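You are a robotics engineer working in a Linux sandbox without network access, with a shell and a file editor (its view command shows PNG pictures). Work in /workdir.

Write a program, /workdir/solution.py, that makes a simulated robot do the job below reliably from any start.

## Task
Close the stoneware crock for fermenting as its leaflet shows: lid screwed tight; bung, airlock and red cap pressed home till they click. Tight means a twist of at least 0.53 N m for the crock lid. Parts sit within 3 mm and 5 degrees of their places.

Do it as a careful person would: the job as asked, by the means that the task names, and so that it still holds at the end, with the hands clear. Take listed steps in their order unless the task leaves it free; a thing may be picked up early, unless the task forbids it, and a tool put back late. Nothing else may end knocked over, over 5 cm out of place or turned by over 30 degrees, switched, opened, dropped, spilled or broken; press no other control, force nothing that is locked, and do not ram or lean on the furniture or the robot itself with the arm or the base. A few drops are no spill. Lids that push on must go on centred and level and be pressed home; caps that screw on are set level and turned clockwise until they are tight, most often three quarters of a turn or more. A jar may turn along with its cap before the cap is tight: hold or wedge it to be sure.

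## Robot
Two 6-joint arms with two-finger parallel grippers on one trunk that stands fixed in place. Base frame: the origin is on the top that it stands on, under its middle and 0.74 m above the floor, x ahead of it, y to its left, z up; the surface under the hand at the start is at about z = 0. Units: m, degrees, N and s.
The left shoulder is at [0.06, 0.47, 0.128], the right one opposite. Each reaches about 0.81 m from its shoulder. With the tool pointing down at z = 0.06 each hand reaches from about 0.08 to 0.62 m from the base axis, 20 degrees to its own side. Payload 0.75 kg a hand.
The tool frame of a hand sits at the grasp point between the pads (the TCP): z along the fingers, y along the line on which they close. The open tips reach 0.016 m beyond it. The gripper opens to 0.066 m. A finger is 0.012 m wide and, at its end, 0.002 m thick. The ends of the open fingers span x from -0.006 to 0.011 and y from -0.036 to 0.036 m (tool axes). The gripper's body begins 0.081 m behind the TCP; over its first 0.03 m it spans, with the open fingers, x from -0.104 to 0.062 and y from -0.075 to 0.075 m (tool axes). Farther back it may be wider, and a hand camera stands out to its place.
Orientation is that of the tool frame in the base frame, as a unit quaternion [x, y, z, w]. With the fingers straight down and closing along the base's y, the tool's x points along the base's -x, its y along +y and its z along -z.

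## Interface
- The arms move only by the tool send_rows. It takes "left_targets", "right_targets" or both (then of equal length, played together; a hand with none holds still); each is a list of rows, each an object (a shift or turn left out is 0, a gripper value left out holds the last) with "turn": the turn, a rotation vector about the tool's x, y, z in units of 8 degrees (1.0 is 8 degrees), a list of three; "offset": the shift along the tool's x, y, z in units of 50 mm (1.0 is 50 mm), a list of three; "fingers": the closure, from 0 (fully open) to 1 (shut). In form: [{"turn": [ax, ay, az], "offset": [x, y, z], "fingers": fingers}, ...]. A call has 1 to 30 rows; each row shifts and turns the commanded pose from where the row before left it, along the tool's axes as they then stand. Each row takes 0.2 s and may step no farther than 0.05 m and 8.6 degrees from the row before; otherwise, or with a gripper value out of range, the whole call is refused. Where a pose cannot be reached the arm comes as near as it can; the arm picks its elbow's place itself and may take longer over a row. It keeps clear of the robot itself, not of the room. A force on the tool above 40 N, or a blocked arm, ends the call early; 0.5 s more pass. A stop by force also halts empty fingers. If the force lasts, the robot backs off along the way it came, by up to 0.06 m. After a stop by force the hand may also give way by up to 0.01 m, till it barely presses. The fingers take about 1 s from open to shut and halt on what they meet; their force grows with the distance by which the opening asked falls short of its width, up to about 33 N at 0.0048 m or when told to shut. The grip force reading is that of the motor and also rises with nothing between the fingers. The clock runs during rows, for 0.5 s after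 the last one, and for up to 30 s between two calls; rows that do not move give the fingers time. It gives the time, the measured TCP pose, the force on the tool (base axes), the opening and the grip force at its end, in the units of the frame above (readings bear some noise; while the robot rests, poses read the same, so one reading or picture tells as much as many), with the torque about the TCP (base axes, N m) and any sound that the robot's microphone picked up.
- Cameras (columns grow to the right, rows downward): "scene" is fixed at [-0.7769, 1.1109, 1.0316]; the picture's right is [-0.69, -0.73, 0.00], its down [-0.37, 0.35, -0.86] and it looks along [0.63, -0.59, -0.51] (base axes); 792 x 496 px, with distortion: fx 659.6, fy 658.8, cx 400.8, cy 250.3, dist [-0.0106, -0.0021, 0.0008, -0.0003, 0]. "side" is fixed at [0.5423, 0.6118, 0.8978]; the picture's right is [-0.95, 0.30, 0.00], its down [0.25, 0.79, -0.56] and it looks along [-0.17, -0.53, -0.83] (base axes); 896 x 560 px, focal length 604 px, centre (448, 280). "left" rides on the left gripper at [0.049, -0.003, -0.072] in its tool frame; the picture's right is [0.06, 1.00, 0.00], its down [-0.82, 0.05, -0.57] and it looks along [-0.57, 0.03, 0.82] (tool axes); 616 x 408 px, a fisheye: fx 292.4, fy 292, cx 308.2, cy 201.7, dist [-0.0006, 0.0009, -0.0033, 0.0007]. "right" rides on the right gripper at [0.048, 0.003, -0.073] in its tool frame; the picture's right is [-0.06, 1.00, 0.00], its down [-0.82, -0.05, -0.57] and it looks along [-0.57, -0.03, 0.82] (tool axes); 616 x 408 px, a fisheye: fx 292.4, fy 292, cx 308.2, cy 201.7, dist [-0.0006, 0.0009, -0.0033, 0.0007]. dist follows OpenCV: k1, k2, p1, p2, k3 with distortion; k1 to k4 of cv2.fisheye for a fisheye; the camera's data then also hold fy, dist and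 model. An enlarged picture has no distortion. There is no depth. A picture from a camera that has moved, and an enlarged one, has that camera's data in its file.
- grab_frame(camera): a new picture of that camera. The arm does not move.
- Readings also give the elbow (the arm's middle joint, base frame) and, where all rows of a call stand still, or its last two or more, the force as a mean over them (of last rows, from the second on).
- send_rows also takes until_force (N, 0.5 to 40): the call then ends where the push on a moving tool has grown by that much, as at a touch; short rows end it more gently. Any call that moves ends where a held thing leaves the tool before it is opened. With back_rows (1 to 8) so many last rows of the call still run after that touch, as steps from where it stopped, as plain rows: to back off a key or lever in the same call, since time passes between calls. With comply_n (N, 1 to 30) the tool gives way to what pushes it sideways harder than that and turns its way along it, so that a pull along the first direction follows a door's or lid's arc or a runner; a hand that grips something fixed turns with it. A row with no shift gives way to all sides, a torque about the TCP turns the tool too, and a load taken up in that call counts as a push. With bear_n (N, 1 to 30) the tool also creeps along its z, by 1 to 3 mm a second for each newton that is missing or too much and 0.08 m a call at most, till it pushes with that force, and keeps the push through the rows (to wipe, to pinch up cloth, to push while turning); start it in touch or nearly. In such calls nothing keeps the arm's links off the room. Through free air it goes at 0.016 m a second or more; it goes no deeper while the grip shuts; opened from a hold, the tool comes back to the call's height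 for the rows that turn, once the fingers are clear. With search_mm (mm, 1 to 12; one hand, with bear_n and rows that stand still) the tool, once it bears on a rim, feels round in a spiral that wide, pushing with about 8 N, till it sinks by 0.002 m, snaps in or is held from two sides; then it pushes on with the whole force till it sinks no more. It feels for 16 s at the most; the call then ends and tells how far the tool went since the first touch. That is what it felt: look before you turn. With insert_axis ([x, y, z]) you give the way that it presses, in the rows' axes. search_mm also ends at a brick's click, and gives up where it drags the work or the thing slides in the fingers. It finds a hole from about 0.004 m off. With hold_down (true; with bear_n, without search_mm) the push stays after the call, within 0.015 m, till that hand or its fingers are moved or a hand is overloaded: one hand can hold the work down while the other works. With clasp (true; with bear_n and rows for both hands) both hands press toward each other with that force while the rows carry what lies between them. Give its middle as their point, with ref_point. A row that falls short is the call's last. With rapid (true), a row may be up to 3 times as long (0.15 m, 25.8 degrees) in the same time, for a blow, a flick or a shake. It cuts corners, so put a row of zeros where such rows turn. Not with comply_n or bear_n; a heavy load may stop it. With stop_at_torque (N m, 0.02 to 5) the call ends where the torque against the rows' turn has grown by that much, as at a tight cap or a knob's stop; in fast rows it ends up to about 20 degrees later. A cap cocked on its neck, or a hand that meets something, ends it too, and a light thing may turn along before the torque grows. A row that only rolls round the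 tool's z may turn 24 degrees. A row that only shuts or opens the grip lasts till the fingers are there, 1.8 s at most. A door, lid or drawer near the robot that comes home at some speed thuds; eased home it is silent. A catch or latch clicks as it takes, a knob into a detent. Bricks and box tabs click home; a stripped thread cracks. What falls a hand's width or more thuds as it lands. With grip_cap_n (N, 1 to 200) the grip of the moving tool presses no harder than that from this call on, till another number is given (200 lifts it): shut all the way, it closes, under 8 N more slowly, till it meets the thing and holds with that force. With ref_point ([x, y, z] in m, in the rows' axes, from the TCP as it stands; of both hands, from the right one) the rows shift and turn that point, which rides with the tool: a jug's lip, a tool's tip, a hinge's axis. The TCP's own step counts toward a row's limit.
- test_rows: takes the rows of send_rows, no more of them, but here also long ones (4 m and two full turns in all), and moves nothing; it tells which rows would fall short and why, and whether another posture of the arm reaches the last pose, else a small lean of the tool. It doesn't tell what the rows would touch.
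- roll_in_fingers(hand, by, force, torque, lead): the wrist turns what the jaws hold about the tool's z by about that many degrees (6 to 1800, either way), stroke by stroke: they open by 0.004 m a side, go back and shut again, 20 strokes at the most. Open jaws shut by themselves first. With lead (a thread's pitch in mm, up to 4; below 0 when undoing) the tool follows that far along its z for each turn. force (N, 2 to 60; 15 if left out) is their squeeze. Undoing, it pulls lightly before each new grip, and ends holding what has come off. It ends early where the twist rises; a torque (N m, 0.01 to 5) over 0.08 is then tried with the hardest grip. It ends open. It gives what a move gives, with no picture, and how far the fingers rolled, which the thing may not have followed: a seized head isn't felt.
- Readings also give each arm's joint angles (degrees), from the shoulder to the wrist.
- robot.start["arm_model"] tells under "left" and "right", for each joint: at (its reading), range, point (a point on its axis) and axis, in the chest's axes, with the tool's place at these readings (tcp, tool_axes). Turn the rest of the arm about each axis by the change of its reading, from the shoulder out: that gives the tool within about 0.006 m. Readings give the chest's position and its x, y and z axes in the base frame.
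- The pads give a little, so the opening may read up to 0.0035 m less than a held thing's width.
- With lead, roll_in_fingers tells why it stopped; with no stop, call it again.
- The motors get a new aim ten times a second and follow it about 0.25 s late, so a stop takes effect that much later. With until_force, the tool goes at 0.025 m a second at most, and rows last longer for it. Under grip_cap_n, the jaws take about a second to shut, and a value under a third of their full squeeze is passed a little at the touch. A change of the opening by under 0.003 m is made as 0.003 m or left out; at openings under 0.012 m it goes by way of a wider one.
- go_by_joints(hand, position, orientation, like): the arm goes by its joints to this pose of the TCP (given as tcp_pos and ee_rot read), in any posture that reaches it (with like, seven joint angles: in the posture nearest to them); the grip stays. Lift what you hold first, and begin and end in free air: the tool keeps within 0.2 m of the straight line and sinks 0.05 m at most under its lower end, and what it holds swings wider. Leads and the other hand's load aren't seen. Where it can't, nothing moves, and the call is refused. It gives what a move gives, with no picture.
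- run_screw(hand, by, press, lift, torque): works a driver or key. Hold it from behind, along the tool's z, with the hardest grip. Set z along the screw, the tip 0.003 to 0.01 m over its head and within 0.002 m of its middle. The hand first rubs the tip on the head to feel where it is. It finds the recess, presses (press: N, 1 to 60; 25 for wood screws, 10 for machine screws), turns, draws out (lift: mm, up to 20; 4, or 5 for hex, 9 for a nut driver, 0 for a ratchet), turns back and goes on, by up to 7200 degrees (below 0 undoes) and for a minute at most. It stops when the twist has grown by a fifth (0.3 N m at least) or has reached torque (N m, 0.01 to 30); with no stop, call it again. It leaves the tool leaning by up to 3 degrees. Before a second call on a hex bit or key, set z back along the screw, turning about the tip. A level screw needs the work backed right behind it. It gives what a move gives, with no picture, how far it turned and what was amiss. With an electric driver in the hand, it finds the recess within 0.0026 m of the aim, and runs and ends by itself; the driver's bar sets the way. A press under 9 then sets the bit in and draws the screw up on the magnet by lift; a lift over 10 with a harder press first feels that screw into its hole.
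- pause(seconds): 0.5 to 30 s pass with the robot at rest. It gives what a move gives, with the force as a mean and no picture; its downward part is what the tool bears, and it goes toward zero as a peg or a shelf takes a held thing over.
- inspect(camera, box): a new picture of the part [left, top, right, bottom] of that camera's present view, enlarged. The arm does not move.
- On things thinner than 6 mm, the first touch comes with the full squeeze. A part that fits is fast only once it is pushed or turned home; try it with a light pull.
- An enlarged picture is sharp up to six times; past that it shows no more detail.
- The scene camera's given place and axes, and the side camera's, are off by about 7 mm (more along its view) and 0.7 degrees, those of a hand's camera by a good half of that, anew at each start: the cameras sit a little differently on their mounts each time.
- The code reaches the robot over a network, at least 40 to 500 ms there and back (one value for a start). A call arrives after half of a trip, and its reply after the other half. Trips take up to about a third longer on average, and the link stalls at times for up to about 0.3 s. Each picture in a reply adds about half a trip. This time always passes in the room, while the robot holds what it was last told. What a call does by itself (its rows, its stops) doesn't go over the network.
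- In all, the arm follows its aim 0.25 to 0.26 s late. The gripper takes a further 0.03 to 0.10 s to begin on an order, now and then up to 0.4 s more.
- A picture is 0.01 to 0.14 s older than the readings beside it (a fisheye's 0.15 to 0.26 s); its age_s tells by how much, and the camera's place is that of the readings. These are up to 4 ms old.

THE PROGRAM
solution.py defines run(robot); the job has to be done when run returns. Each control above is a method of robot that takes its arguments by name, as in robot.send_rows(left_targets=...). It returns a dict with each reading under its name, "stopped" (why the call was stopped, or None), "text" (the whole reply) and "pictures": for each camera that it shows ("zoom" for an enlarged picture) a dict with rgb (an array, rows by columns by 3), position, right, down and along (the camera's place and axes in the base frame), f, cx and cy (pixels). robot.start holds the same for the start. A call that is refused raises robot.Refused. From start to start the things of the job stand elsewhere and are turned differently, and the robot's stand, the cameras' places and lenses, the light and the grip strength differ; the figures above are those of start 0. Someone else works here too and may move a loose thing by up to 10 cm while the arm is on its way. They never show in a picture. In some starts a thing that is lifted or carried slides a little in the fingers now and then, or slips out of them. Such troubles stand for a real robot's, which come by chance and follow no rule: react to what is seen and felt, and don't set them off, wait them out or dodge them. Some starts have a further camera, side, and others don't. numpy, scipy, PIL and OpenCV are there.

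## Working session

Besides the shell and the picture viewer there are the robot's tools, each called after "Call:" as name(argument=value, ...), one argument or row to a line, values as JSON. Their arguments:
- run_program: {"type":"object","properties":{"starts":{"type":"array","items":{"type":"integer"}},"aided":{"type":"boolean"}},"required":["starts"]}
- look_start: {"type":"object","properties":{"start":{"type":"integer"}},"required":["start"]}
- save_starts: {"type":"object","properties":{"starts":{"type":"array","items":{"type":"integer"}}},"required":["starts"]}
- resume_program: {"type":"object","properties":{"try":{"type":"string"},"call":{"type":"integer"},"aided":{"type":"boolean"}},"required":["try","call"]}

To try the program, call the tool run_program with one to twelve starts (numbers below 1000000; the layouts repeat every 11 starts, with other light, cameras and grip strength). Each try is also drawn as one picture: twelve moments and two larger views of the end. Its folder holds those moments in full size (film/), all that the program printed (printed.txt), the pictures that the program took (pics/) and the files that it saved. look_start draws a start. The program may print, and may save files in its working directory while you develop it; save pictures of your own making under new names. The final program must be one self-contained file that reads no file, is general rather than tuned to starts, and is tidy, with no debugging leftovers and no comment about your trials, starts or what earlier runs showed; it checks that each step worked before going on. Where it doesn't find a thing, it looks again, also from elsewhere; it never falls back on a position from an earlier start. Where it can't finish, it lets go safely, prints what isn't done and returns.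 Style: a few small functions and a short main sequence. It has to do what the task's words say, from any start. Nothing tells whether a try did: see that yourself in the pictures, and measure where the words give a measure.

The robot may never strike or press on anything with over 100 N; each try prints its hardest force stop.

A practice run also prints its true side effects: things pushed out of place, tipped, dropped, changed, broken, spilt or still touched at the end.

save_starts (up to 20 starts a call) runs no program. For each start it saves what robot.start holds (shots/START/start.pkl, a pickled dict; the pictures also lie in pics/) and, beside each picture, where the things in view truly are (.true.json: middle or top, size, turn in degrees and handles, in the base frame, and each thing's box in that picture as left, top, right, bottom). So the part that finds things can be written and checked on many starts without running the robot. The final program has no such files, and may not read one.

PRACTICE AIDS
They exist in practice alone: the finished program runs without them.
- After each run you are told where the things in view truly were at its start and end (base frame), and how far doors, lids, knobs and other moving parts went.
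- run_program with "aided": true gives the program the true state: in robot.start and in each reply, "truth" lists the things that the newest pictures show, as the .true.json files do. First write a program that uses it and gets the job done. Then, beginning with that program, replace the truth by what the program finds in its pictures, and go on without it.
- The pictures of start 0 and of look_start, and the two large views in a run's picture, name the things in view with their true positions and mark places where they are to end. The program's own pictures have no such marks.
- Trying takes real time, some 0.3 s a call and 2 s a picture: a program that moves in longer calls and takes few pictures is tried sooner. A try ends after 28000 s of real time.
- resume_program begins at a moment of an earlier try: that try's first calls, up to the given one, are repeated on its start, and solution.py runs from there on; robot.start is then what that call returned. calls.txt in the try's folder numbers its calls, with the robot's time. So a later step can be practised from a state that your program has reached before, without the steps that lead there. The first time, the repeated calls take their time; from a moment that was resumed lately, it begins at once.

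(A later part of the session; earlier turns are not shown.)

Call:
run_program(
  starts=[3,5,7,9,10,15],
  aided=true,
)

```text
start 3: the program crashed; ended at 1003 s after 544 calls; force stops 0; side effects: none; picture: runs/020_start3/film.png
truly, at the start (base frame, m): stoneware crock middle [0.254, 0.018, 0.081], turned -85.0 degrees; glass weight middle [0.221, 0.182, 0.017], turned 149.0 degrees; rubber seal middle [0.441, 0.191, 0.015], turned -75.0 degrees; airlock float middle [0.49, 0.36, 0.015], turned 79.0 degrees; crock lid middle [0.567, -0.033, 0.022], turned 74.0 degrees; rubber bung middle [0.442, -0.283, 0.013], turned 144.0 degrees; airlock middle [0.446, -0.174, 0.017], turned -106.0 degrees; airlock cap middle [0.343, -0.358, 0.006], turned -125.0 degrees; airlock holder middle [0.3, -0.18, 0.013], turned -90.0 degrees; seal rest middle [0.441, 0.191, 0.006], turned -75.0 degrees
truly, at the end (base frame, m): stoneware crock middle [0.24, 0.019, 0.081], turned -99.0 degrees; glass weight middle [0.24, 0.019, 0.139], turned 95.0 degrees; rubber seal middle [0.241, 0.019, 0.161], turned -138.0 degrees; airlock float middle [0.24, 0.018, 0.228], turned 48.0 degrees; crock lid middle [0.24, 0.019, 0.17], turned 51.0 degrees; rubber bung middle [0.24, 0.019, 0.191], turned -171.0 degrees; airlock middle [0.24, 0.019, 0.222], turned -151.0 degrees; airlock cap middle [0.343, -0.358, 0.006], turned -125.0 degrees; airlock holder middle [0.3, -0.18, 0.013], turned -90.0 degrees; lemon quarter middle [0.221, -0.625, 0.019], turned -38.0 degrees; lemon quarter middle [0.124, -0.62, 0.019], turned -55.0 degrees; seal rest middle [0.439, 0.192, 0.006], turned -75.0 degrees; lemon board middle [0.17, -0.655, 0.005], turned -90.0 degrees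; lemon quarter middle [0.213, -0.7, 0.019], turned -63.0 degrees; lemon quarter middle [0.116, -0.7, 0.019], turned -30.0 degrees
truly, parts that move: light switch rocker turns from -7 (shut) to 7 (open) degrees: 7 at the start, 7 to 7 on the way, 7 at the end
[328] airlock: the airlock is not where it was
[365] airlock: the airlock was not seen over the crock
[442] float: the float does not sit right
[542] float: not found: float
Traceback (most recent call last):
  File "solution.py", line 1223, in run
    try: main(robot)
         ~~~~^^^^^^^
  File "solution.py", line 1094, in run
    put_on(cell, to_do[0])
    ~~~~~~^^^^^^^^^^^^^^^^
  File "solution.py", line 1078, in put_on
    find(cell, name)
    ~~~~^^^^^^^^^^^^
  File "solution.py", line 819, in find
    place = (cell.frame(name) @ shift(z=PROFILE[name][:, 1].max() / 2))[:2, 3]
             ~~~~~~~~~~^^^^^^
  File "solution.py", line 187, in frame
    return self.frame(self.parent[name], x) @ self.anchor[name] @ step(x[self.block[name]])
                      ~~~~~~~~~~~^^^^^^
KeyError: 'float'

start 5: the program ran to its end; ended at 508 s after 334 calls; force stops 0; side effects: fc lid is still touched; picture: runs/020_start5/film.png
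truly, at the start (base frame, m): stoneware crock middle [0.414, 0.009, 0.081], turned -106.0 degrees; glass weight middle [0.245, 0.245, 0.017], turned -83.0 degrees; rubber seal middle [0.43, 0.213, 0.015], turned -82.0 degrees; airlock float middle [0.251, 0.126, 0.015], turned 88.0 degrees; crock lid middle [0.443, -0.179, 0.022], turned 78.0 degrees; rubber bung middle [0.219, -0.034, 0.013], turned 118.0 degrees; airlock middle [0.23, -0.389, 0.017], turned -36.0 degrees; airlock cap middle [0.55, -0.31, 0.006], turned 176.0 degrees; airlock holder middle [0.3, -0.23, 0.013], turned -90.0 degrees; seal rest middle [0.43, 0.213, 0.006], turned -82.0 degrees; fermenting crock leaflet middle [0.634, 0.279, 0.133], turned -89.0 degrees
truly, at the end (base frame, m): stoneware crock middle [0.362, -0.005, 0.081], turned -162.0 degrees; glass weight middle [0.362, -0.006, 0.139], turned -89.0 degrees; rubber seal middle [0.362, -0.005, 0.161], turned -109.0 degrees; airlock float middle [0.251, 0.126, 0.015], turned 88.0 degrees; crock lid middle [0.362, -0.005, 0.17], turned 69.0 degrees; rubber bung middle [0.219, -0.034, 0.013], turned 118.0 degrees; airlock middle [0.23, -0.389, 0.017], turned -36.0 degrees; airlock cap middle [0.55, -0.31, 0.006], turned 176.0 degrees; seal rest middle [0.426, 0.213, 0.006], turned -82.0 degrees; airlock holder middle [0.3, -0.23, 0.013], turned -90.0 degrees; fermenting crock leaflet middle [0.634, 0.279, 0.133], turned -89.0 degrees; lemon quarter middle [0.221, -0.675, 0.019], turned -38.0 degrees; lemon quarter middle [0.124, -0.67, 0.019], turned -55.0 degrees
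truly, parts that move: light switch rocker turns from -7 (shut) to 7 (open) degrees: 7 at the start, 7 to 7 on the way, 7 at the end
[334] Stopped, since stopped in row 2 (left hand): the held thing left the tool; the commanded pose is now the measured one. Not done: lid, bung, airlock, float, cap.

start 7: the program crashed; ended at 851 s after 493 calls; force stops 0; side effects: none; picture: runs/020_start7/film.png
truly, at the start (base frame, m): stoneware crock middle [0.37, 0.022, 0.081], turned -89.0 degrees; glass weight middle [0.186, 0.078, 0.017], turned -121.0 degrees; rubber seal middle [0.392, 0.195, 0.015], turned -81.0 degrees; airlock float middle [0.251, 0.18, 0.015], turned 38.0 degrees; crock lid middle [0.501, -0.158, 0.022], turned -130.0 degrees; rubber bung middle [0.169, -0.048, 0.013], turned -60.0 degrees; airlock middle [0.166, -0.149, 0.017], turned 79.0 degrees; airlock cap middle [0.378, -0.326, 0.006], turned -150.0 degrees; airlock holder middle [0.256, -0.147, 0.013], turned -95.0 degrees; seal rest middle [0.392, 0.195, 0.006], turned -81.0 degrees; fermenting crock leaflet middle [0.587, 0.287, 0.133], turned -90.0 degrees; light switch rocker middle [0.684, 0.15, 0.453], turned to 7.0 degrees (shut -7.0, open 7.0)
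truly, at the end (base frame, m): stoneware crock middle [0.363, 0.02, 0.081], turned -98.0 degrees; glass weight middle [0.363, 0.019, 0.139], turned -120.0 degrees; rubber seal middle [0.364, 0.02, 0.161], turned -97.0 degrees; airlock float middle [0.251, 0.18, 0.015], turned 38.0 degrees; crock lid middle [0.363, 0.02, 0.17], turned -171.0 degrees; rubber bung middle [0.363, 0.02, 0.192], turned -60.0 degrees; airlock middle [0.363, 0.02, 0.223], turned 49.0 degrees; airlock cap middle [0.378, -0.326, 0.006], turned -150.0 degrees; airlock holder middle [0.256, -0.147, 0.013], turned -95.0 degrees; lemon quarter middle [0.171, -0.625, 0.019], turned -38.0 degrees; seal rest middle [0.389, 0.198, 0.006], turned -81.0 degrees; lemon quarter middle [0.074, -0.62, 0.019], turned -55.0 degrees; lemon board middle [0.12, -0.655, 0.005], turned -90.0 degrees; lemon quarter middle [0.163, -0.7, 0.019], turned -63.0 degrees; fermenting crock leaflet middle [0.587, 0.287, 0.133], turned -90.0 degrees
truly, parts that move: light switch rocker turns from -7 (shut) to 7 (open) degrees: 7 at the start, 7 to 7 on the way, 7 at the end
[392] airlock: the airlock came loose
[493] airlock: not found: airlock
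Traceback (most recent call last):
  File "solution.py", line 1223, in run
    try: main(robot)
         ~~~~^^^^^^^
  File "solution.py", line 1094, in run
    put_on(cell, to_do[0])
    ~~~~~~^^^^^^^^^^^^^^^^
  File "solution.py", line 1078, in put_on
    find(cell, name)
    ~~~~^^^^^^^^^^^^
  File "solution.py", line 819, in find
    place = (cell.frame(name) @ shift(z=PROFILE[name][:, 1].max() / 2))[:2, 3]
             ~~~~~~~~~~^^^^^^
  File "solution.py", line 187, in frame
    return self.frame(self.parent[name], x) @ self.anchor[name] @ step(x[self.block[name]])
                      ~~~~~~~~~~~^^^^^^
KeyError: 'airlock'

start 9: the program ran to its end; ended at 726 s after 441 calls; force stops 0; side effects: none; picture: runs/020_start9/film.png
truly, at the start (base frame, m): stoneware crock middle [0.232, 0.015, 0.081], turned -129.0 degrees; glass weight middle [0.436, -0.052, 0.017], turned -178.0 degrees; rubber seal middle [0.311, 0.266, 0.015], turned -108.0 degrees; airlock float middle [0.097, 0.231, 0.015], turned 149.0 degrees; crock lid middle [0.419, -0.212, 0.022], turned 167.0 degrees; rubber bung middle [0.312, -0.322, 0.013], turned -120.0 degrees; airlock middle [0.238, -0.319, 0.017], turned 7.0 degrees; airlock cap middle [0.402, -0.362, 0.006], turned -1.0 degrees; airlock holder middle [0.25, -0.18, 0.013], turned -90.0 degrees; seal rest middle [0.311, 0.266, 0.006], turned -108.0 degrees; fermenting crock leaflet middle [0.581, 0.296, 0.133], turned -90.0 degrees; light switch rocker middle [0.683, 0.15, 0.453], turned to 7.0 degrees (shut -7.0, open 7.0)
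truly, at the end (base frame, m): stoneware crock middle [0.213, 0.018, 0.081], turned -149.0 degrees; glass weight middle [0.213, 0.016, 0.139], turned -177.0 degrees; rubber seal middle [0.214, 0.018, 0.161], turned -152.0 degrees; airlock float middle [0.215, 0.018, 0.228], turned 108.0 degrees; crock lid middle [0.213, 0.018, 0.17], turned 155.0 degrees; rubber bung middle [0.213, 0.018, 0.191], turned -50.0 degrees; airlock middle [0.213, 0.018, 0.222], turned -80.0 degrees; airlock cap middle [0.213, 0.018, 0.256], turned 99.0 degrees; seal rest middle [0.308, 0.267, 0.006], turned -109.0 degrees; airlock holder middle [0.25, -0.18, 0.013], turned -90.0 degrees; lemon quarter middle [0.171, -0.625, 0.019], turned -38.0 degrees; lemon quarter middle [0.074, -0.62, 0.019], turned -55.0 degrees; lemon board middle [0.12, -0.655, 0.005], turned -90.0 degrees; fermenting crock leaflet middle [0.581, 0.296, 0.133], turned -90.0 degrees; lemon quarter middle [0.164, -0.7, 0.019], turned -63.0 degrees
truly, parts that move: light switch rocker turns from -7 (shut) to 7 (open) degrees: 7 at the start, 7 to 7 on the way, 7 at the end
[441] The crock is closed.

start 10: the program crashed; ended at 982 s after 581 calls; force stops 0; side effects: none; picture: runs/020_start10/film.png
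truly, at the start (base frame, m): stoneware crock middle [0.184, -0.008, 0.081], turned -86.0 degrees; glass weight middle [0.398, -0.048, 0.017], turned -52.0 degrees; rubber seal middle [0.392, 0.105, 0.015], turned -73.0 degrees; airlock float middle [0.179, 0.212, 0.015], turned 168.0 degrees; crock lid middle [0.49, -0.223, 0.022], turned 12.0 degrees; rubber bung middle [0.328, -0.141, 0.013], turned -147.0 degrees; airlock middle [0.343, -0.244, 0.017], turned 180.0 degrees; airlock cap middle [0.197, -0.357, 0.006], turned -18.0 degrees; seal rest middle [0.392, 0.105, 0.006], turned -73.0 degrees; airlock holder middle [0.25, -0.18, 0.013], turned -90.0 degrees; fermenting crock leaflet middle [0.585, 0.264, 0.133], turned -89.0 degrees; light switch rocker middle [0.684, 0.15, 0.453], turned to 7.0 degrees (shut -7.0, open 7.0)
truly, at the end (base frame, m): stoneware crock middle [0.191, -0.015, 0.081], turned -95.0 degrees; glass weight middle [0.191, -0.015, 0.139], turned -41.0 degrees; rubber seal middle [0.191, -0.014, 0.161], turned -114.0 degrees; airlock float middle [0.193, -0.014, 0.229], turned -152.0 degrees; crock lid middle [0.191, -0.015, 0.17], turned 23.0 degrees; rubber bung middle [0.191, -0.015, 0.192], turned -126.0 degrees; airlock middle [0.191, -0.015, 0.223], turned -129.0 degrees; airlock cap middle [0.191, -0.015, 0.257], turned 149.0 degrees; airlock holder middle [0.25, -0.18, 0.013], turned -90.0 degrees; lemon quarter middle [0.171, -0.625, 0.019], turned -38.0 degrees; lemon quarter middle [0.074, -0.62, 0.019], turned -55.0 degrees; lemon board middle [0.12, -0.655, 0.005], turned -90.0 degrees; lemon quarter middle [0.163, -0.7, 0.019], turned -63.0 degrees; seal rest middle [0.391, 0.106, 0.006], turned -73.0 degrees
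truly, parts that move: light switch rocker turns from -7 (shut) to 7 (open) degrees: 7 at the start, 7 to 7 on the way, 7 at the end
[448] cap: the cap did not click
[477] cap: stopped in row 6 (right hand): the held thing left the tool; the commanded pose is now the measured one
[581] cap: not found: cap
Traceback (most recent call last):
  File "solution.py", line 1223, in run
    try: main(robot)
         ~~~~^^^^^^^
  File "solution.py", line 1094, in run
    put_on(cell, to_do[0])
    ~~~~~~^^^^^^^^^^^^^^^^
  File "solution.py", line 1078, in put_on
    find(cell, name)
    ~~~~^^^^^^^^^^^^
  File "solution.py", line 819, in find
    place = (cell.frame(name) @ shift(z=PROFILE[name][:, 1].max() / 2))[:2, 3]
             ~~~~~~~~~~^^^^^^
  File "solution.py", line 187, in frame
    return self.frame(self.parent[name], x) @ self.anchor[name] @ step(x[self.block[name]])
                      ~~~~~~~~~~~^^^^^^
KeyError: 'cap'

start 15: the program crashed; ended at 453 s after 196 calls; force stops 0; side effects: none; picture: runs/020_start15/film.png
truly, at the start (base frame, m): stoneware crock middle [0.252, -0.05, 0.081], turned -180.0 degrees; glass weight middle [0.233, 0.141, 0.017], turned -95.0 degrees; rubber seal middle [0.396, 0.204, 0.015], turned -80.0 degrees; airlock float middle [0.14, 0.241, 0.015], turned 164.0 degrees; crock lid middle [0.437, -0.11, 0.022], turned -88.0 degrees; rubber bung middle [0.424, 0.08, 0.013], turned 82.0 degrees; airlock middle [0.236, -0.183, 0.017], turned 99.0 degrees; airlock cap middle [0.371, -0.387, 0.006], turned -104.0 degrees; airlock holder middle [0.3, -0.23, 0.013], turned -90.0 degrees; seal rest middle [0.396, 0.204, 0.006], turned -80.0 degrees; fermenting crock leaflet middle [0.629, 0.24, 0.133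], turned -90.0 degrees
truly, at the end (base frame, m): stoneware crock middle [0.252, -0.05, 0.081], turned -180.0 degrees; glass weight middle [0.249, -0.052, 0.139], turned -125.0 degrees; rubber seal middle [0.396, 0.204, 0.015], turned -80.0 degrees; airlock float middle [0.14, 0.241, 0.015], turned 164.0 degrees; crock lid middle [0.437, -0.11, 0.022], turned -88.0 degrees; rubber bung middle [0.424, 0.08, 0.013], turned 82.0 degrees; airlock middle [0.236, -0.183, 0.017], turned 99.0 degrees; airlock cap middle [0.371, -0.387, 0.006], turned -104.0 degrees; airlock holder middle [0.3, -0.23, 0.013], turned -90.0 degrees; seal rest middle [0.396, 0.204, 0.006], turned -80.0 degrees; lemon quarter middle [0.221, -0.675, 0.019], turned -38.0 degrees; lemon quarter middle [0.124, -0.67, 0.019], turned -55.0 degrees
truly, parts that move: light switch rocker turns from -7 (shut) to 7 (open) degrees: 7 at the start, 7 to 7 on the way, 7 at the end
[88] weight: the weight does not sit right
[196] weight: not found: weight
Traceback (most recent call last):
  File "solution.py", line 1223, in run
    try: main(robot)
         ~~~~^^^^^^^
  File "solution.py", line 1094, in run
    put_on(cell, to_do[0])
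    ~~~~~~^^^^^^^^^^^^^^^^
  File "solution.py", line 1078, in put_on
    find(cell, name)
    ~~~~^^^^^^^^^^^^
  File "solution.py", line 819, in find
    place = (cell.frame(name) @ shift(z=PROFILE[name][:, 1].max() / 2))[:2, 3]
             ~~~~~~~~~~^^^^^^
  File "solution.py", line 187, in frame
    return self.frame(self.parent[name], x) @ self.anchor[name] @ step(x[self.block[name]])
                      ~~~~~~~~~~~^^^^^^
KeyError: 'weight'
```

```bash
cd /workdir; for s in 5 9 3; do echo == $s; sed -n '/===== lid/,/===== bung/p' runs/020_start$s/notes.txt | grep -v "   look\|   search\|MOVED\|take\|align\|lower" | cut -c1-200; done
```

```text
== 5
[139] plan_grip ===== lid right tilt 30 worth 0.69
[152] grasp lid miss[ 0.8 -0.6  0.5  0.3  0.3  1.3] F[1.1 2.5 7.1] M[-29.  12. -29.] op40.9 g32.4
[170] push 2 bel[ -1.1   1.  176. ] tilt[0.  0.4] | true lid[  0.   0. 175.] t0 y129 F[ 1.1  1.2 13.2] M[-17.  23.  -5.] op40.9 g33.0 4.   9.  81.] t0 y-106
[171] relax [-0.2  0.1  0.8  0.5 -0.6 -0.9]  F[-5.6 -8.8 -1.6] M[26. -5. 12.] op40.9 g32.9
[173] let_go lid[  0.   0. 175.] t0 y129 crock[414.   9.  81.] t0 y-106 F[ -8.4 -11.9  -6.8] M[ 14. -13.  -1.] op59.7 g0.0
[176] seated True bel[ -1.5   1.2 176.5] tilt[ 0.  -0.2] | true lid[  0.   0. 175.] t0 y129
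[192] grasp lid miss[ 0.5 -0.1 -0.5  0.1  0.1 -0.1] F[  5.7 -11.    4.6] M[29. 25. 14.] op39.7 g32.9
[193] push 5 tool[-0.  -0.  -0.  -0.1  0.  -0. ] F[  8.  -12.7   4.2] M[19.  8.  8.] op39.7 g33.1 4.   9.  81.] t0 y-106
[194] push 5 tool[-0.   0.1 -0.1 -0.1  0.  -0. ] F[ 10.1 -15.7   7.8] M[  9. -12.   8.] op39.7 g33.1 4.   9.  81.] t0 y-106
[195] push 3 tool[-0.1  0.2  0.  -0.1  0.  -0. ] F[ 4.  -3.4  2.3] M[-50. -31.  -6.] op39.7 g33.0 4.   9.  81.] t0 y-106
[196] push 5 tool[-0.6  0.3 -0.1 -0.1  0.2 -0. ] F[ 5.3 -3.1  7. ] M[-38.  -8.  -7.] op39.7 g32.9 4.   9.  81.] t0 y-106
[197] push 4 tool[-0.   0.2 -0.1  0.2  0.3  0.1] F[ 7.9 -6.8 13.8] M[-51.   7. -14.] op39.7 g33.2 4.  10.  81.] t0 y-106
[198] turn_lid 60 False lid[  0.   0. 174.] t0 y69 crock[407.   6.  81.] t0 y-114 F[ 4.6 -8.5 12.5] M[  2. -35.  17.] op39.7 g33.0
[199] relax [0.2 3.2 1.2 0.2 1.3 0.1]  F[ 1.6 -5.3  0.6] M[ -2. -17.   2.] op39.7 g33.2
[201] let_go lid[  0.   0. 174.] t0 y69 crock[407.   6.  81.] t0 y-114 F[-9.1 10.6 -6.6] M[-15.  -7.   0.] op59.7 g0.0
[212] grasp lid miss[ 0.7 -0.5 -0.7 -0.5  0.6 -1.1] F[  8.8 -13.3   3.2] M[18. 22. 17.] op39.7 g32.4
[213] push 5 tool[-0.1  0.2 -0.  -0.1  0.  -0. ] F[  9.8 -14.3   3.8] M[-10. -12.   0.] op39.7 g32.8 7.   6.  81.] t0 y-114
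[214] push 5 tool[-0.4  0.1  0.2 -0.1  0.  -0. ] F[ 10.4 -14.9   7.3] M[-50. -10. -15.] op39.7 g33.5 7.   6.  81.] t0 y-114
[215] push 4 tool[ 0.   0.2  0.  -0.  -0.1  0.1] F[ 13.  -19.9  12.4] M[-47.  -5.  -6.] op39.7 g33.3 7.   6.  81.] t0 y-114
[216] turn_lid 62 False lid[  0.   0. 174.] t0 y8 crock[394.   2.  81.] t0 y-128 F[-5.8  1.   0.4] M[-14. -68.  16.] op39.7 g33.0
[217] relax [ 0.7  2.4  0.2  0.3  0.2 -0.5]  F[  7.  -10.1  -0.2] M[-22. -40.   5.] op39.7 g32.8
[219] let_go lid[  0.   0. 174.] t0 y7 crock[394.   2.  81.] t0 y-128 F[-1.4  1.2 -4.6] M[-14.  -6.   1.] op59.7 g0.0
[229] grasp lid miss[-0.2  0.1 -0.8  0.1  0.2 -0.4] F[ 3.3 -3.1 -0.5] M[  3. -31.   3.] op40.0 g32.7
[230] push 5 tool[-0.1  0.1 -0.1 -0.  -0.1  0. ] F[ 10.5 -15.2   4. ] M[-10.   9.  -8.] op40.0 g33.5 4.   2.  81.] t0 y-128
[231] push 5 tool[-0.2  0.3  0.1 -0.1 -0.1 -0.1] F[ 10.3 -12.9   6.1] M[-22. -20.  -4.] op40.0 g32.8 4.   3.  81.] t0 y-128
[232] push 5 tool[ 0.   0.1 -0.1 -0.2 -0.1 -0. ] F[ 10.2 -13.9   9.6] M[-31. -31. -13.] op40.0 g32.7 4.   3.  81.] t0 y-128
[233] push 1 tool[-1.1  1.6  0.5  0.1  0.4  0.5] F[ 4.5 -2.   5. ] M[-69. -29.  -3.] op40.0 g33.1 4.   4.  82.] t1 y-127
[234] push 5 tool[ 0.3  0.1 -0.2  0.   0.3  0.6] F[ 10.9 -14.1  16.6] M[-6. 24. 10.] op40.0 g32.1 4.   4.  82.] t1 y-127
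[235] turn_lid 62 False lid[  0.   0. 173.] t0 y-53 crock[384.  -1.  81.] t0 y-139 F[-2.  -3.3  7.5] M[-22. -69.  16.] op39.7 g32.5
[236] relax [ 0.5  3.7  0.   0.4  1.5 -0.3]  F[  9.2 -11.1  -0.3] M[-7. 16. -2.] op39.7 g33.1
[238] let_go lid[  0.   0. 173.] t0 y-53 crock[384.  -1.  81.] t0 y-139 F[ 0.2 -0.1 -4. ] M[-18.  -8.   1.] op59.7 g0.1
[249] grasp lid miss[-0.6 -0.2 -1.   0.2  0.7 -0.6] F[ 4.2 -5.8  0. ] M[-19. -21. -12.] op40.0 g32.4
[250] push 5 tool[-0.   0.1 -0.1 -0.1 -0.1 -0.1] F[  7.6 -12.5   2.3] M[10. 10.  5.] op40.0 g32.6 4.  -1.  81.] t0 y-139
[251] push 5 tool[ 0.1  0.1 -0.1 -0.1 -0.1 -0.1] F[  6.7 -10.1   5.5] M[ -6.  -6. -10.] op40.0 g32.1 4.  -1.  81.] t0 y-139
[252] push 5 tool[-0.1  0.3  0.  -0.1  0.   0.1] F[ 6.8 -8.5  7.8] M[-23. -25.  -5.] op40.0 g32.2 4.   0.  81.] t0 y-139
[253] push 3 tool[-0.4 -0.  -0.2 -0.1  0.2  0.1] F[ 6.5 -6.1  8.5] M[-50. -25. -14.] op40.0 g32.2 3.   0.  81.] t0 y-139
[254] push 2 tool[-0.2  0.3 -0.  -0.2  0.3  0.4] F[ 4.5 -3.1  8.5] M[-73. -17. -20.] op40.0 g31.6 3.   0.  81.] t0 y-138
[255] push 2 tool[-0.1  0.1 -0.  -0.   0.3  0.3] F[ 6.4 -9.6 15. ] M[-49.   0.  -2.] op40.0 g32.4 4.   0.  81.] t0 y-138
[256] turn_lid 60 False lid[ -1.   1. 173.] t1 y-112 crock[382.   0.  82.] t1 y-140 F[ 4.1 -3.2 11.9] M[-16. -65.  12.] op39.7 g32.1
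[257] relax [-0.3  3.9  0.4 -0.3  2.  -0.1]  F[ 3.5 -6.1  1.3] M[14. -4. -5.] op39.7 g31.8
[259] let_go lid[  0.   0. 172.] t0 y-111 crock[382.  -1.  81.] t0 y-140 F[ 0.  -1.7 -3.3] M[-13.  -3.  -2.] op59.7 g0.0
[272] grasp lid miss[ 0.1  0.3  1.5 -1.1 -0.8 -4.1] F[-2.2  6.3  0.1] M[-51. -13.  -4.] op40.3 g32.6
[273] push 5 tool[ 0.  -0.  -0.1 -0.1 -0.1 -0. ] F[ 2.7 -5.5 12.2] M[ 4.  5. 18.] op40.3 g32.9 2.  -1.  81.] t0 y-140
[274] turn_lid 60 False lid[  0.   0. 171.] t0 y-171 crock[382.  -1.  81.] t0 y-140 F[-1.7  4.   1.3] M[-30. -14.  13.] op40.3 g32.6
[275] relax [-0.2  0.4  0.7 -0.2 -0.1  0.3]  F[-3.8  4.8 -0.5] M[-25. -24.  15.] op40.3 g32.5
[277] let_go lid[  0.   0. 171.] t0 y-171 crock[382.  -1.  81.] t0 y-140 F[-7.8  9.6 -6.2] M[-16.  -4.  -2.] op59.2 g0.0
[288] grasp lid miss[ 0.8  0.3 -0.7 -0.1 -0.3  0.4] F[  5.7 -11.5   0.6] M[53.  5. 16.] op39.7 g33.0
[289] push 5 tool[ 0.   0.1 -0.1 -0.1 -0.1 -0.1] F[ 5.8 -8.5  0.6] M[-9. -9. -4.] op39.7 g32.5 2.  -1.  81.] t0 y-140
[290] push 5 tool[ 0.   0.1 -0.1 -0.1 -0.1 -0. ] F[ 5.  -7.6  2.5] M[ -3. -27.   3.] op39.7 g33.0 2.  -1.  81.] t0 y-140
[291] push 5 tool[-0.1  0.1 -0.  -0.1  0.3 -0.3] F[ 3.5 -3.   4.8] M[-10. -41.   3.] op39.7 g32.6 2.  -1.  81.] t0 y-140
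[292] push 5 tool[-0.2  0.6 -0.1 -0.1  0.3  0.2] F[ 6.3 -4.7  8.6] M[-62.  -9. -19.] op39.7 g32.6 2.  -1.  81.] t0 y-140
[293] push 2 tool[ 0.2 -0.  -0.1 -0.2  0.1  0.4] F[ 7.5 -9.9 14.3] M[-62.   9. -14.] op39.7 g32.7 2.  -1.  81.] t0 y-140
[294] turn_lid 61 False lid[  0.   0. 171.] t0 y129 crock[377.  -3.  81.] t0 y-146 F[ 2.2 -4.3  9.7] M[-12. -56.  11.] op39.7 g32.7
[295] relax [-0.2  3.4  0.8  0.5  1.6 -0.6]  F[ 0.4 -3.5 -2.2] M[ 10. -26.  11.] op39.7 g33.2
[297] let_go lid[  0.   0. 171.] t0 y128 crock[376.  -3.  81.] t0 y-146 F[-1.8  3.1 -3.4] M[-14.  -7.   5.] op59.7 g0.1
[307] grasp lid miss[ 0.3  0.2 -0.4  0.6  0.1  0.1] F[ 2.2  0.5 -4.8] M[-39. -35. -11.] op39.7 g32.7
[308] push 5 tool[ 0.1  0.1 -0.  -0.   0.1  0.1] F[ 4.4 -4.9 -0.7] M[-32.  -9. -10.] op39.7 g32.9 6.  -3.  81.] t0 y-146
[309] push 5 tool[ 0.2 -0.1 -0.1 -0.2 -0.1 -0.4] F[ 5.  -6.2  1.2] M[-30. -41.  -8.] op39.7 g32.6 6.  -3.  81.] t0 y-146
[310] push 5 tool[-0.6  0.7 -0.2 -0.  -0.   0.1] F[ 5.3 -4.6  4.8] M[-69. -22. -20.] op39.7 g32.5 6.  -3.  81.] t0 y-146
[311] push 5 tool[ 0.   0.3 -0.  -0.2  0.   0.2] F[ 10.3 -13.8  15.7] M[-6.  4.  5.] op39.7 g32.7 6.  -3.  81.] t0 y-146
[312] stopped: stopped in row 14 (left hand): the torque grew by the amount asked; the commanded pose is now the measured one
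[312] turn_lid 56 True lid[  0.   0. 170.] t0 y78 crock[369.  -5.  81.] t0 y-154 F[ 3.4 -2.1  7.3] M[ 11.  -7. -27.] op40.0 g32.9
[313] push 5 tool[ 0.1 -0.1 -0.1 -0.  -0.3  0.5] F[ 3.4 -4.8 11.7] M[ 14.  13. -22.] op40.0 g32.9 9.  -5.  81.] t0 y-154
[314] push 5 tool[ 0.1  0.1  0.  -0.1 -0.3  0.5] F[ 3.5 -7.  10.5] M[ 21. -52.  23.] op40.0 g32.4 9.  -5.  81.] t0 y-154
[315] push 5 tool[ 0.1  0.  -0.1 -0.2 -0.2  0.5] F[ 1.8 -3.9 11.1] M[-15. -72.  36.] op40.0 g33.3 9.  -5.  81.] t0 y-154
[316] push 5 tool[ 0.   0.1 -0.1  0.1  0.3  0.4] F[ 0.2 -2.7 12.1] M[-28. -71.  32.] op40.0 g32.4 9.  -5.  81.] t0 y-154
[317] push 5 tool[-0.1  0.2 -0.6  0.1  0.2 -0.3] F[ 11.  -14.6  27.7] M[ 12. -31.  15.] op40.0 g32.9 9.  -5.  81.] t0 y-154
[318] turn_lid 2 False lid[  0.   0. 170.] t0 y77 crock[369.  -5.  81.] t0 y-154 F[ 4.8 -8.9 22. ] M[-26. -71.  41.] op40.0 g33.5
[319] turn_lid 2 False lid[  0.   0. 170.] t0 y75 crock[367.  -5.  81.] t0 y-156 F[ 0.1 -3.4 16.1] M[-36. -73.  21.] op40.0 g32.6
[320] turn_lid 2 False lid[  0.   0. 170.] t0 y73 crock[365.  -6.  81.] t0 y-158 F[ 1.7 -6.  18.3] M[-23. -90.  38.] op40.0 g33.1
[321] turn_lid 2 False lid[  0.   0. 170.] t0 y71 crock[363.  -6.  81.] t0 y-160 F[-2.  -4.3 16.5] M[ -34. -107.   41.] op40.0 g32.7
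[322] turn_lid 2 False lid[  0.   0. 170.] t0 y70 crock[362.  -5.  81.] t0 y-162 F[-3.8 -2.1 15.3] M[ -27. -109.   47.] op40.3 g32.8
[323] turn_lid 2 False lid[  0.   0. 170.] t0 y69 crock[362.  -5.  81.] t0 y-162 F[-3.4 -0.3 18. ] M[-27. -87.  39.] op40.0 g33.1
[324] turn_lid 2 False lid[  0.   0. 170.] t0 y69 crock[362.  -5.  81.] t0 y-162 F[-3.2  0.2 16.6] M[-26. -75.  40.] op40.0 g32.9
[325] turn_lid 3 False lid[  0.   0. 170.] t0 y69 crock[362.  -5.  81.] t0 y-162 F[-3.7  1.  17.6] M[-29. -55.   4.] op39.7 g32.0
[326] turn_lid 2 False lid[  0.   0. 170.] t0 y69 crock[362.  -5.  81.] t0 y-162 F[-4.5  1.1 17.7] M[-33. -62.  12.] op39.1 g30.7
[327] turn_lid 2 False lid[  0.   0. 170.] t0 y69 crock[362.  -5.  81.] t0 y-162 F[-3.7  0.  16.4] M[-34. -62.  18.] op38.9 g29.2
[328] turn_lid 2 False lid[  0.   0. 170.] t0 y69 crock[362.  -5.  81.] t0 y-162 F[-3.2 -0.2 17.8] M[-25. -67.  25.] op38.6 g28.1
[329] turn_lid 2 False lid[  0.   0. 170.] t0 y69 crock[362.  -5.  81.] t0 y-162 F[-4.3  0.8 16.6] M[-26. -60.  29.] op38.3 g27.8
[330] turn_lid 2 False lid[  0.   0. 170.] t0 y69 crock[362.  -5.  81.] t0 y-162 F[-4.5  1.4 16.6] M[-29. -70.  39.] op38.3 g27.8
[331] turn_lid 2 False lid[  0.   0. 170.] t0 y69 crock[362.  -5.  81.] t0 y-162 F[-5.6  3.1 17.5] M[-35. -68.  40.] op38.3 g27.7
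[332] turn_lid 2 False lid[  0.   0. 170.] t0 y69 crock[362.  -5.  81.] t0 y-162 F[-6.2  2.3 18.7] M[-27. -65.  42.] op38.0 g26.9
[333] turn_lid 3 False lid[  0.   0. 170.] t0 y69 crock[362.  -5.  81.] t0 y-162 F[-4.7 11.4 19.4] M[-26. -36.  -8.] op29.0 g30.1
[334] stopped: stopped in row 2 (left hand): the held thing left the tool; the commanded pose is now the measured one
[334] PRINT Stopped, since stopped in row 2 (left hand): the held thing left the tool; the commanded pose is now the measured one. Not done: lid, bung, airlock, float, cap.
real 714 s, cpu 41 s
== 9
[134] plan_grip ===== lid right tilt 15 worth 1.05
[144] grasp lid miss[ 0.4  0.5  0.4  0.1 -0.4 -0.1] F[0.3 0.2 7.6] M[-26.  15.  -2.] op40.5 g29.2
[166] push 2 bel[ -0.6   0.9 176.3] tilt[-0.1 -0.3] | true lid[  0.   0. 175.] t0 y-166 F[ 1.8  8.  15.3] M[-28.   2.  -2.] op40.5 g29.2 2.  15.  81.] t0 y-129
[167] relax [-0.2  0.2  0.4  0.1  0.1  0.1]  F[ 1.6  5.7 13.2] M[-22.  20.  -2.] op40.5 g28.9
[169] let_go lid[  0.   0. 175.] t0 y-166 crock[232.  15.  81.] t0 y-129 F[ -4.3 -12.   -6.5] M[27. -2.  0.] op59.5 g0.0
[172] seated True bel[ -1.1   0.4 176.6] tilt[-0.1 -0.3] | true lid[  0.   0. 175.] t0 y-166
[186] grasp lid miss[-0.3  0.3  0.9 -0.  -0.  -0.5] F[ 2.1 -4.4 -0.2] M[ -8. -12.  -2.] op41.0 g29.0
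[187] push 5 tool[-0.2  0.2  0.   0.  -0.  -0.1] F[ 1.7 -5.9  3.2] M[-1. -1. -2.] op41.0 g28.8 2.  15.  81.] t0 y-129
[188] push 5 tool[ 0.   0.2 -0.1 -0.1 -0.1 -0. ] F[ 2.8 -6.   7.3] M[ -2. -17.  -4.] op41.0 g28.5 2.  15.  81.] t0 y-129
[189] push 4 tool[ 0.1  0.1 -0.  -0.1 -0.1 -0. ] F[  4.6 -14.3  15.1] M[27. 21.  5.] op41.0 g29.3 2.  15.  81.] t0 y-129
[190] turn_lid 130 False lid[  0.   0. 174.] t0 y65 crock[229.  15.  81.] t0 y-132 F[-1.8  0.6 -0.1] M[-25. -23.  13.] op41.0 g29.0
[191] relax [0.1 1.9 0.  0.2 0.9 0.3]  F[ 2.7 -7.1  0.7] M[13. 19. -1.] op41.0 g28.9
[193] let_go lid[  0.   0. 174.] t0 y65 crock[229.  15.  81.] t0 y-132 F[-1.2  2.8 -4.3] M[-21. -18.  -1.] op60.0 g0.1
[205] grasp lid miss[-0.4 -0.2 -0.4  0.1  0.8 -0.2] F[ 3.4 -6.9 -2.1] M[-27.  -1.  -9.] op40.5 g28.4
[206] push 5 tool[-0.   0.1 -0.  -0.   0.   0.1] F[  5.1 -15.9   3.1] M[ 4. 12.  7.] op40.5 g29.0 9.  15.  81.] t0 y-132
[207] push 5 tool[ 0.1  0.1 -0.  -0.   0.   0.1] F[  4.8 -17.6   7.6] M[-5. 16.  3.] op40.5 g29.0 9.  15.  81.] t0 y-132
[208] push 3 tool[-0.1  0.2  0.1 -0.1 -0.1  0.1] F[  6.4 -21.7  14.1] M[20. 17.  4.] op40.5 g28.9 9.  15.  81.] t0 y-132
[209] turn_lid 131 False lid[  0.   0. 172.] t0 y-68 crock[221.  17.  81.] t0 y-140 F[-7.4  6.3 -1.2] M[-82. -58.  12.] op40.0 g28.6
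[210] relax [ 0.5  1.6  0.4  0.1 -0.5  0.2]  F[ -6.    6.9 -13.5] M[-72. -31.   2.] op40.3 g28.4
[212] let_go lid[  0.   0. 172.] t0 y-68 crock[221.  17.  81.] t0 y-141 F[-1.8  1.5 -5.7] M[-26.  -8.   5.] op60.0 g0.1
[223] grasp lid miss[-0.8  0.2  0.7 -0.2  0.5 -0.6] F[ 2.9 -9.4  0.4] M[  0. -12.  -3.] op40.8 g28.7
[224] push 5 tool[-0.   0.1 -0.  -0.  -0.   0. ] F[  4.6 -14.3   3. ] M[10. -2. 11.] op40.8 g28.7 1.  17.  81.] t0 y-141
[225] push 5 tool[ 0. -0. -0. -0. -0.  0.] F[  4.4 -13.2   8. ] M[ 14. -13.  -3.] op40.8 g28.6 1.  17.  81.] t0 y-141
[226] push 3 tool[ 0.   0.1  0.  -0.1 -0.  -0.1] F[  5.  -15.4  11.8] M[ 9. 14. -7.] op40.8 g28.6 1.  17.  81.] t0 y-141
[227] turn_lid 129 False lid[  0.   0. 170.] t0 y169 crock[213.  18.  81.] t0 y-148 F[-3.4  2.2  0.6] M[-21. -13.  18.] op40.0 g26.4
[228] relax [ 0.2  2.  -0.5  0.5  0.7  0.8]  F[ 2.7 -9.8  0.6] M[ 30.  -6. -11.] op40.0 g26.1
[230] let_go lid[  0.   0. 170.] t0 y169 crock[213.  18.  81.] t0 y-149 F[-1.4  1.7 -5.7] M[-22. -12.   4.] op60.0 g0.2
[240] grasp lid miss[ 1.   0.2 -0.4  0.2 -0.1 -0.1] F[  3.8 -10.9  -0.8] M[56.  9.  6.] op41.0 g28.9
[241] push 5 tool[-0.  -0.   0.  -0.   0.1 -0. ] F[  4.  -15.    7.4] M[54.  0.  6.] op41.0 g28.9 3.  18.  81.] t0 y-149
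[242] push 4 tool[-0.   0.1 -0.  -0.1 -0.  -0.1] F[  4.2 -10.8   4.6] M[19. -2.  7.] op41.0 g29.6 3.  18.  81.] t0 y-149
[243] push 5 tool[-0.   0.1  0.  -0.2 -0.  -0.1] F[ 2.4 -6.8  4.1] M[-27.  -9.  -4.] op41.0 g29.3 3.  18.  81.] t0 y-149
[244] push 5 tool[ 0.  -0.   0.  -0.2 -0.  -0.1] F[  5.3 -13.8  12.7] M[-25.   5.   1.] op41.0 g29.1 3.  18.  81.] t0 y-149
[245] stopped: stopped in row 6 (left hand): the torque grew by the amount asked; the commanded pose is now the measured one
[245] turn_lid 24 True lid[  0.   0. 170.] t0 y156 crock[213.  18.  81.] t0 y-149 F[-2.2  7.9 -2.3] M[-54. -12. -35.] op40.0 g25.0
[246] push 5 tool[ 0.  0.  0.  0.  0. -0.] F[ 2.6 -6.4 10.1] M[ 29.  15. -35.] op39.8 g26.1 3.  18.  81.] t0 y-149
[247] push 5 tool[ 0.  -0.  -0.  -0.  -0.1  0. ] F[ 1.1 -6.3 12.2] M[ 12.  16. -34.] op39.8 g25.7 3.  18.  81.] t0 y-149
[248] push 5 tool[ 0.   0.1 -0.  -0.  -0.1  0. ] F[  3.7 -11.4  20.9] M[ 37.  -2. -23.] op39.8 g25.4 3.  18.  81.] t0 y-149
[249] turn_lid 0 False lid[  0.   0. 170.] t0 y156 crock[213.  18.  81.] t0 y-149 F[ 0.6 -7.  14.9] M[ -8. -14.  14.] op39.8 g26.7
[250] turn_lid 0 False lid[  0.   0. 170.] t0 y156 crock[213.  18.  81.] t0 y-149 F[  1.9 -11.3  20.9] M[31. -6. 63.] op39.8 g25.8
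[251] turn_lid 2 False lid[  0.   0. 170.] t0 y155 crock[213.  18.  81.] t0 y-149 F[  2.2 -12.9  21.5] M[41. -5. 80.] op40.0 g25.9
[252] relax [ 0.1  1.2  1.9 -0.6 -0.6  4.1]  F[-2.   8.8 -2.1] M[-44.  -1. -46.] op40.0 g25.7
[254] let_go lid[  0.   0. 170.] t0 y155 crock[213.  18.  81.] t0 y-149 F[-2.2  8.  -5.4] M[-26.  -4.  -3.] op60.0 g0.1
[259] seated True bel[ -1.3  -0.  171.1] tilt[0.1 0.2] | true lid[  0.   0. 170.] t0 y155
[266] plan_grip ===== bung right tilt 15 worth 0.89
== 3
[137] plan_grip ===== lid right tilt 40 worth 0.70
[151] grasp lid miss[-0.1  0.4  2.1  0.4 -0.1  1. ] F[3.  2.4 3.8] M[-26.  21.  15.] op40.9 g29.2
[170] push 2 bel[  0.    1.3 175.9] tilt[0.3 0.4] | true lid[  0.   0. 175.] t0 y85 F[-1.8  0.6 12.5] M[-31.   6.  -9.] op40.9 g28.2 54.  18.  81.] t0 y-85
[171] relax [-0.3  0.2  0.5  0.6 -0.2 -0.8]  F[-1.9 -3.3  3.8] M[19. -3. -2.] op40.9 g29.2
[173] let_go lid[  0.   0. 175.] t0 y85 crock[254.  18.  81.] t0 y-85 F[ 0.9  0.3 -4.8] M[10. -2.  1.] op60.0 g0.0
[176] seated True bel[  0.2   1.5 175.8] tilt[ 0.2 -0.1] | true lid[  0.   0. 175.] t0 y85
[189] grasp lid miss[-0.1 -0.4 -0.5  0.2  0.4 -0.4] F[ 1.6 -5.7  0.4] M[-18.  -1.  -7.] op40.3 g29.0
[190] push 5 tool[-0.1  0.1 -0.  -0.1 -0.  -0.1] F[  4.  -10.1   1. ] M[ -2. -12.   2.] op40.3 g28.8 54.  18.  81.] t0 y-85
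[191] push 5 tool[ 0.   0.1 -0.1 -0.2 -0.  -0.1] F[  4.5 -11.2   6.8] M[ 6. -5. -4.] op40.3 g28.7 54.  18.  81.] t0 y-85
[192] push 4 tool[-0.3 -0.1  0.3 -0.2  0.1 -0.1] F[ 4.3 -8.2  6.4] M[-20. -11. -11.] op40.3 g29.0 54.  18.  81.] t0 y-85
[193] push 5 tool[-0.1  0.4  0.  -0.1  0.1 -0. ] F[ 3.  -3.8  6.5] M[-60. -21. -22.] op40.3 g29.2 54.  18.  81.] t0 y-85
[194] push 4 tool[ 0.1 -0.  -0.1 -0.1 -0.   0.1] F[  7.7 -19.1  19.7] M[ 0. 14. -2.] op40.5 g29.3 54.  18.  81.] t0 y-85
[195] turn_lid 130 False lid[  0.   0. 173.] t0 y-41 crock[254.  18.  81.] t0 y-85 F[ 2.7 -2.4  7.8] M[-67. -76.  17.] op39.8 g27.4
[196] relax [-0.5  2.5  1.3 -0.1  0.5 -0.1]  F[-1.8  2.1 -5.4] M[-25. -19.   6.] op39.8 g27.8
[198] let_go lid[  0.   0. 174.] t0 y-41 crock[254.  18.  81.] t0 y-85 F[-3.   3.3 -6. ] M[-13.  -6.   3.] op59.8 g0.1
[208] grasp lid miss[ 0.2 -0.2 -0.7 -0.6  0.2 -1.1] F[ 2.  -4.5 -0.4] M[15. -6.  0.] op40.9 g28.6
[209] push 5 tool[ 0.1 -0.2 -0.2 -0.2 -0.  -0. ] F[ 2.5 -6.9  1. ] M[ 19. -16.   5.] op40.9 g28.9 54.  18.  81.] t0 y-85
[210] push 5 tool[ 0.  -0.1 -0.  -0.3 -0.  -0.1] F[  4.3 -14.6  10.1] M[14. 15.  4.] op40.9 g28.2 54.  18.  81.] t0 y-85
[211] turn_lid 130 False lid[  0.   0. 172.] t0 y-170 crock[247.  18.  81.] t0 y-92 F[-3.5  2.9 -0.3] M[-29. -26.  18.] op40.9 g28.9
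[212] relax [ 0.2  1.4 -0.   0.1  0.5  0.2]  F[ 0.8 -5.5 -0.3] M[11. -8. -1.] op40.9 g28.5
[214] let_go lid[  0.   0. 172.] t0 y-170 crock[247.  18.  81.] t0 y-92 F[-2.   4.5 -5.7] M[-13.  -9.   2.] op59.8 g0.2
[224] grasp lid miss[ 0.8  0.  -0.9  0.2 -0.4  0. ] F[ 2.8 -8.4 -0.3] M[10.  3.  7.] op40.9 g28.3
[225] push 5 tool[ 0.1  0.  -0.   0.  -0.2  0. ] F[  2.5 -12.    6.6] M[10. 20.  5.] op40.9 g28.4 47.  18.  81.] t0 y-92
[226] push 4 tool[ 0.1  0.  -0.1  0.  -0.4  0. ] F[  4.8 -13.6   8.7] M[29. -2. 11.] op40.9 g29.1 47.  18.  81.] t0 y-92
[227] push 2 tool[ 0.1  0.1 -0.  -0.1 -0.4  0. ] F[  5.  -17.5  12.8] M[ 33. -12.  15.] op40.9 g28.5 47.  18.  81.] t0 y-92
[228] turn_lid 130 False lid[  0.   0. 170.] t0 y60 crock[241.  19.  81.] t0 y-98 F[-3.3  0.7  0.6] M[-29. -35.  16.] op40.9 g28.8
[229] relax [ 0.2  1.9 -0.8  0.2  1.   0.4]  F[  4.8 -11.6   2.9] M[ 35.  18. -13.] op40.9 g28.6
[231] let_go lid[  0.   0. 170.] t0 y60 crock[241.  19.  81.] t0 y-98 F[-2.3  2.3 -4.6] M[-15.  -3.   3.] op59.8 g0.0
[241] grasp lid miss[ 0.6 -0.2  0.3  0.3  0.2  0.2] F[ 2.7 -5.7 -0.8] M[-13.  -5.   2.] op39.8 g28.6
[242] push 5 tool[-0.   0.  -0.1  0.  -0.   0. ] F[ 2.4 -7.5  0.7] M[ 19. -26.   4.] op39.8 g29.3 41.  19.  81.] t0 y-98
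[243] push 5 tool[ 0.  0.  0.  0. -0.  0.] F[  4.6 -13.1   8.9] M[45. 22.  3.] op39.8 g29.7 41.  19.  81.] t0 y-98
[244] push 2 tool[ 0.  -0.  -0.  -0.1 -0.  -0.1] F[  4.6 -14.7  12.1] M[49. 14.  4.] op39.8 g29.0 41.  19.  81.] t0 y-98
[245] stopped: stopped in row 4 (left hand): the torque grew by the amount asked; the commanded pose is now the measured one
[245] turn_lid 10 True lid[  0.   0. 170.] t0 y51 crock[240.  19.  81.] t0 y-99 F[-0.6  8.8 -1.2] M[-30.  -1. -58.] op40.0 g29.3
[246] push 5 tool[-0.  -0.1 -0.   0.1 -0.2  0.5] F[ 0.4 -0.1  6.4] M[ -1.   5. -32.] op39.8 g28.8 40.  19.  81.] t0 y-99
[247] push 5 tool[ 0.1  0.  -0.1  0.2 -0.2  0.6] F[ 0.6 -6.  16.5] M[53. -4. -3.] op39.8 g29.5 40.  19.  81.] t0 y-99
[248] push 4 tool[ 0.1 -0.  -0.1 -0.1  0.1  0.6] F[ 1.  -9.  19.6] M[ 52. -17.   8.] op39.8 g29.6 40.  19.  81.] t0 y-99
[249] turn_lid 0 False lid[  0.   0. 170.] t0 y51 crock[240.  19.  81.] t0 y-99 F[ 1.6 -9.4 18.9] M[40. -9. 49.] op39.8 g29.0
[250] turn_lid 1 False lid[  0.   0. 170.] t0 y51 crock[240.  19.  81.] t0 y-99 F[  1.  -10.   18.7] M[32. -1. 72.] op39.8 g28.8
[251] turn_lid 2 False lid[  0.   0. 170.] t0 y51 crock[240.  19.  81.] t0 y-99 F[ 0.6 -9.8 18.7] M[48. -3. 85.] op40.0 g29.2
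[252] relax [ 0.2  1.1  1.6 -1.  -0.3  4.8]  F[-1.7  4.5  0.1] M[ -4.  -9. -43.] op40.0 g28.8
[254] let_go lid[  0.   0. 170.] t0 y51 crock[240.  19.  81.] t0 y-99 F[-2.9 10.  -5.9] M[-15. -11.  -2.] op60.0 g0.1
[259] seated True bel[ -0.4   1.  170. ] tilt[-0.1  0.1] | true lid[  0.   0. 170.] t0 y51
[266] plan_grip ===== bung right tilt 15 worth 0.91
```

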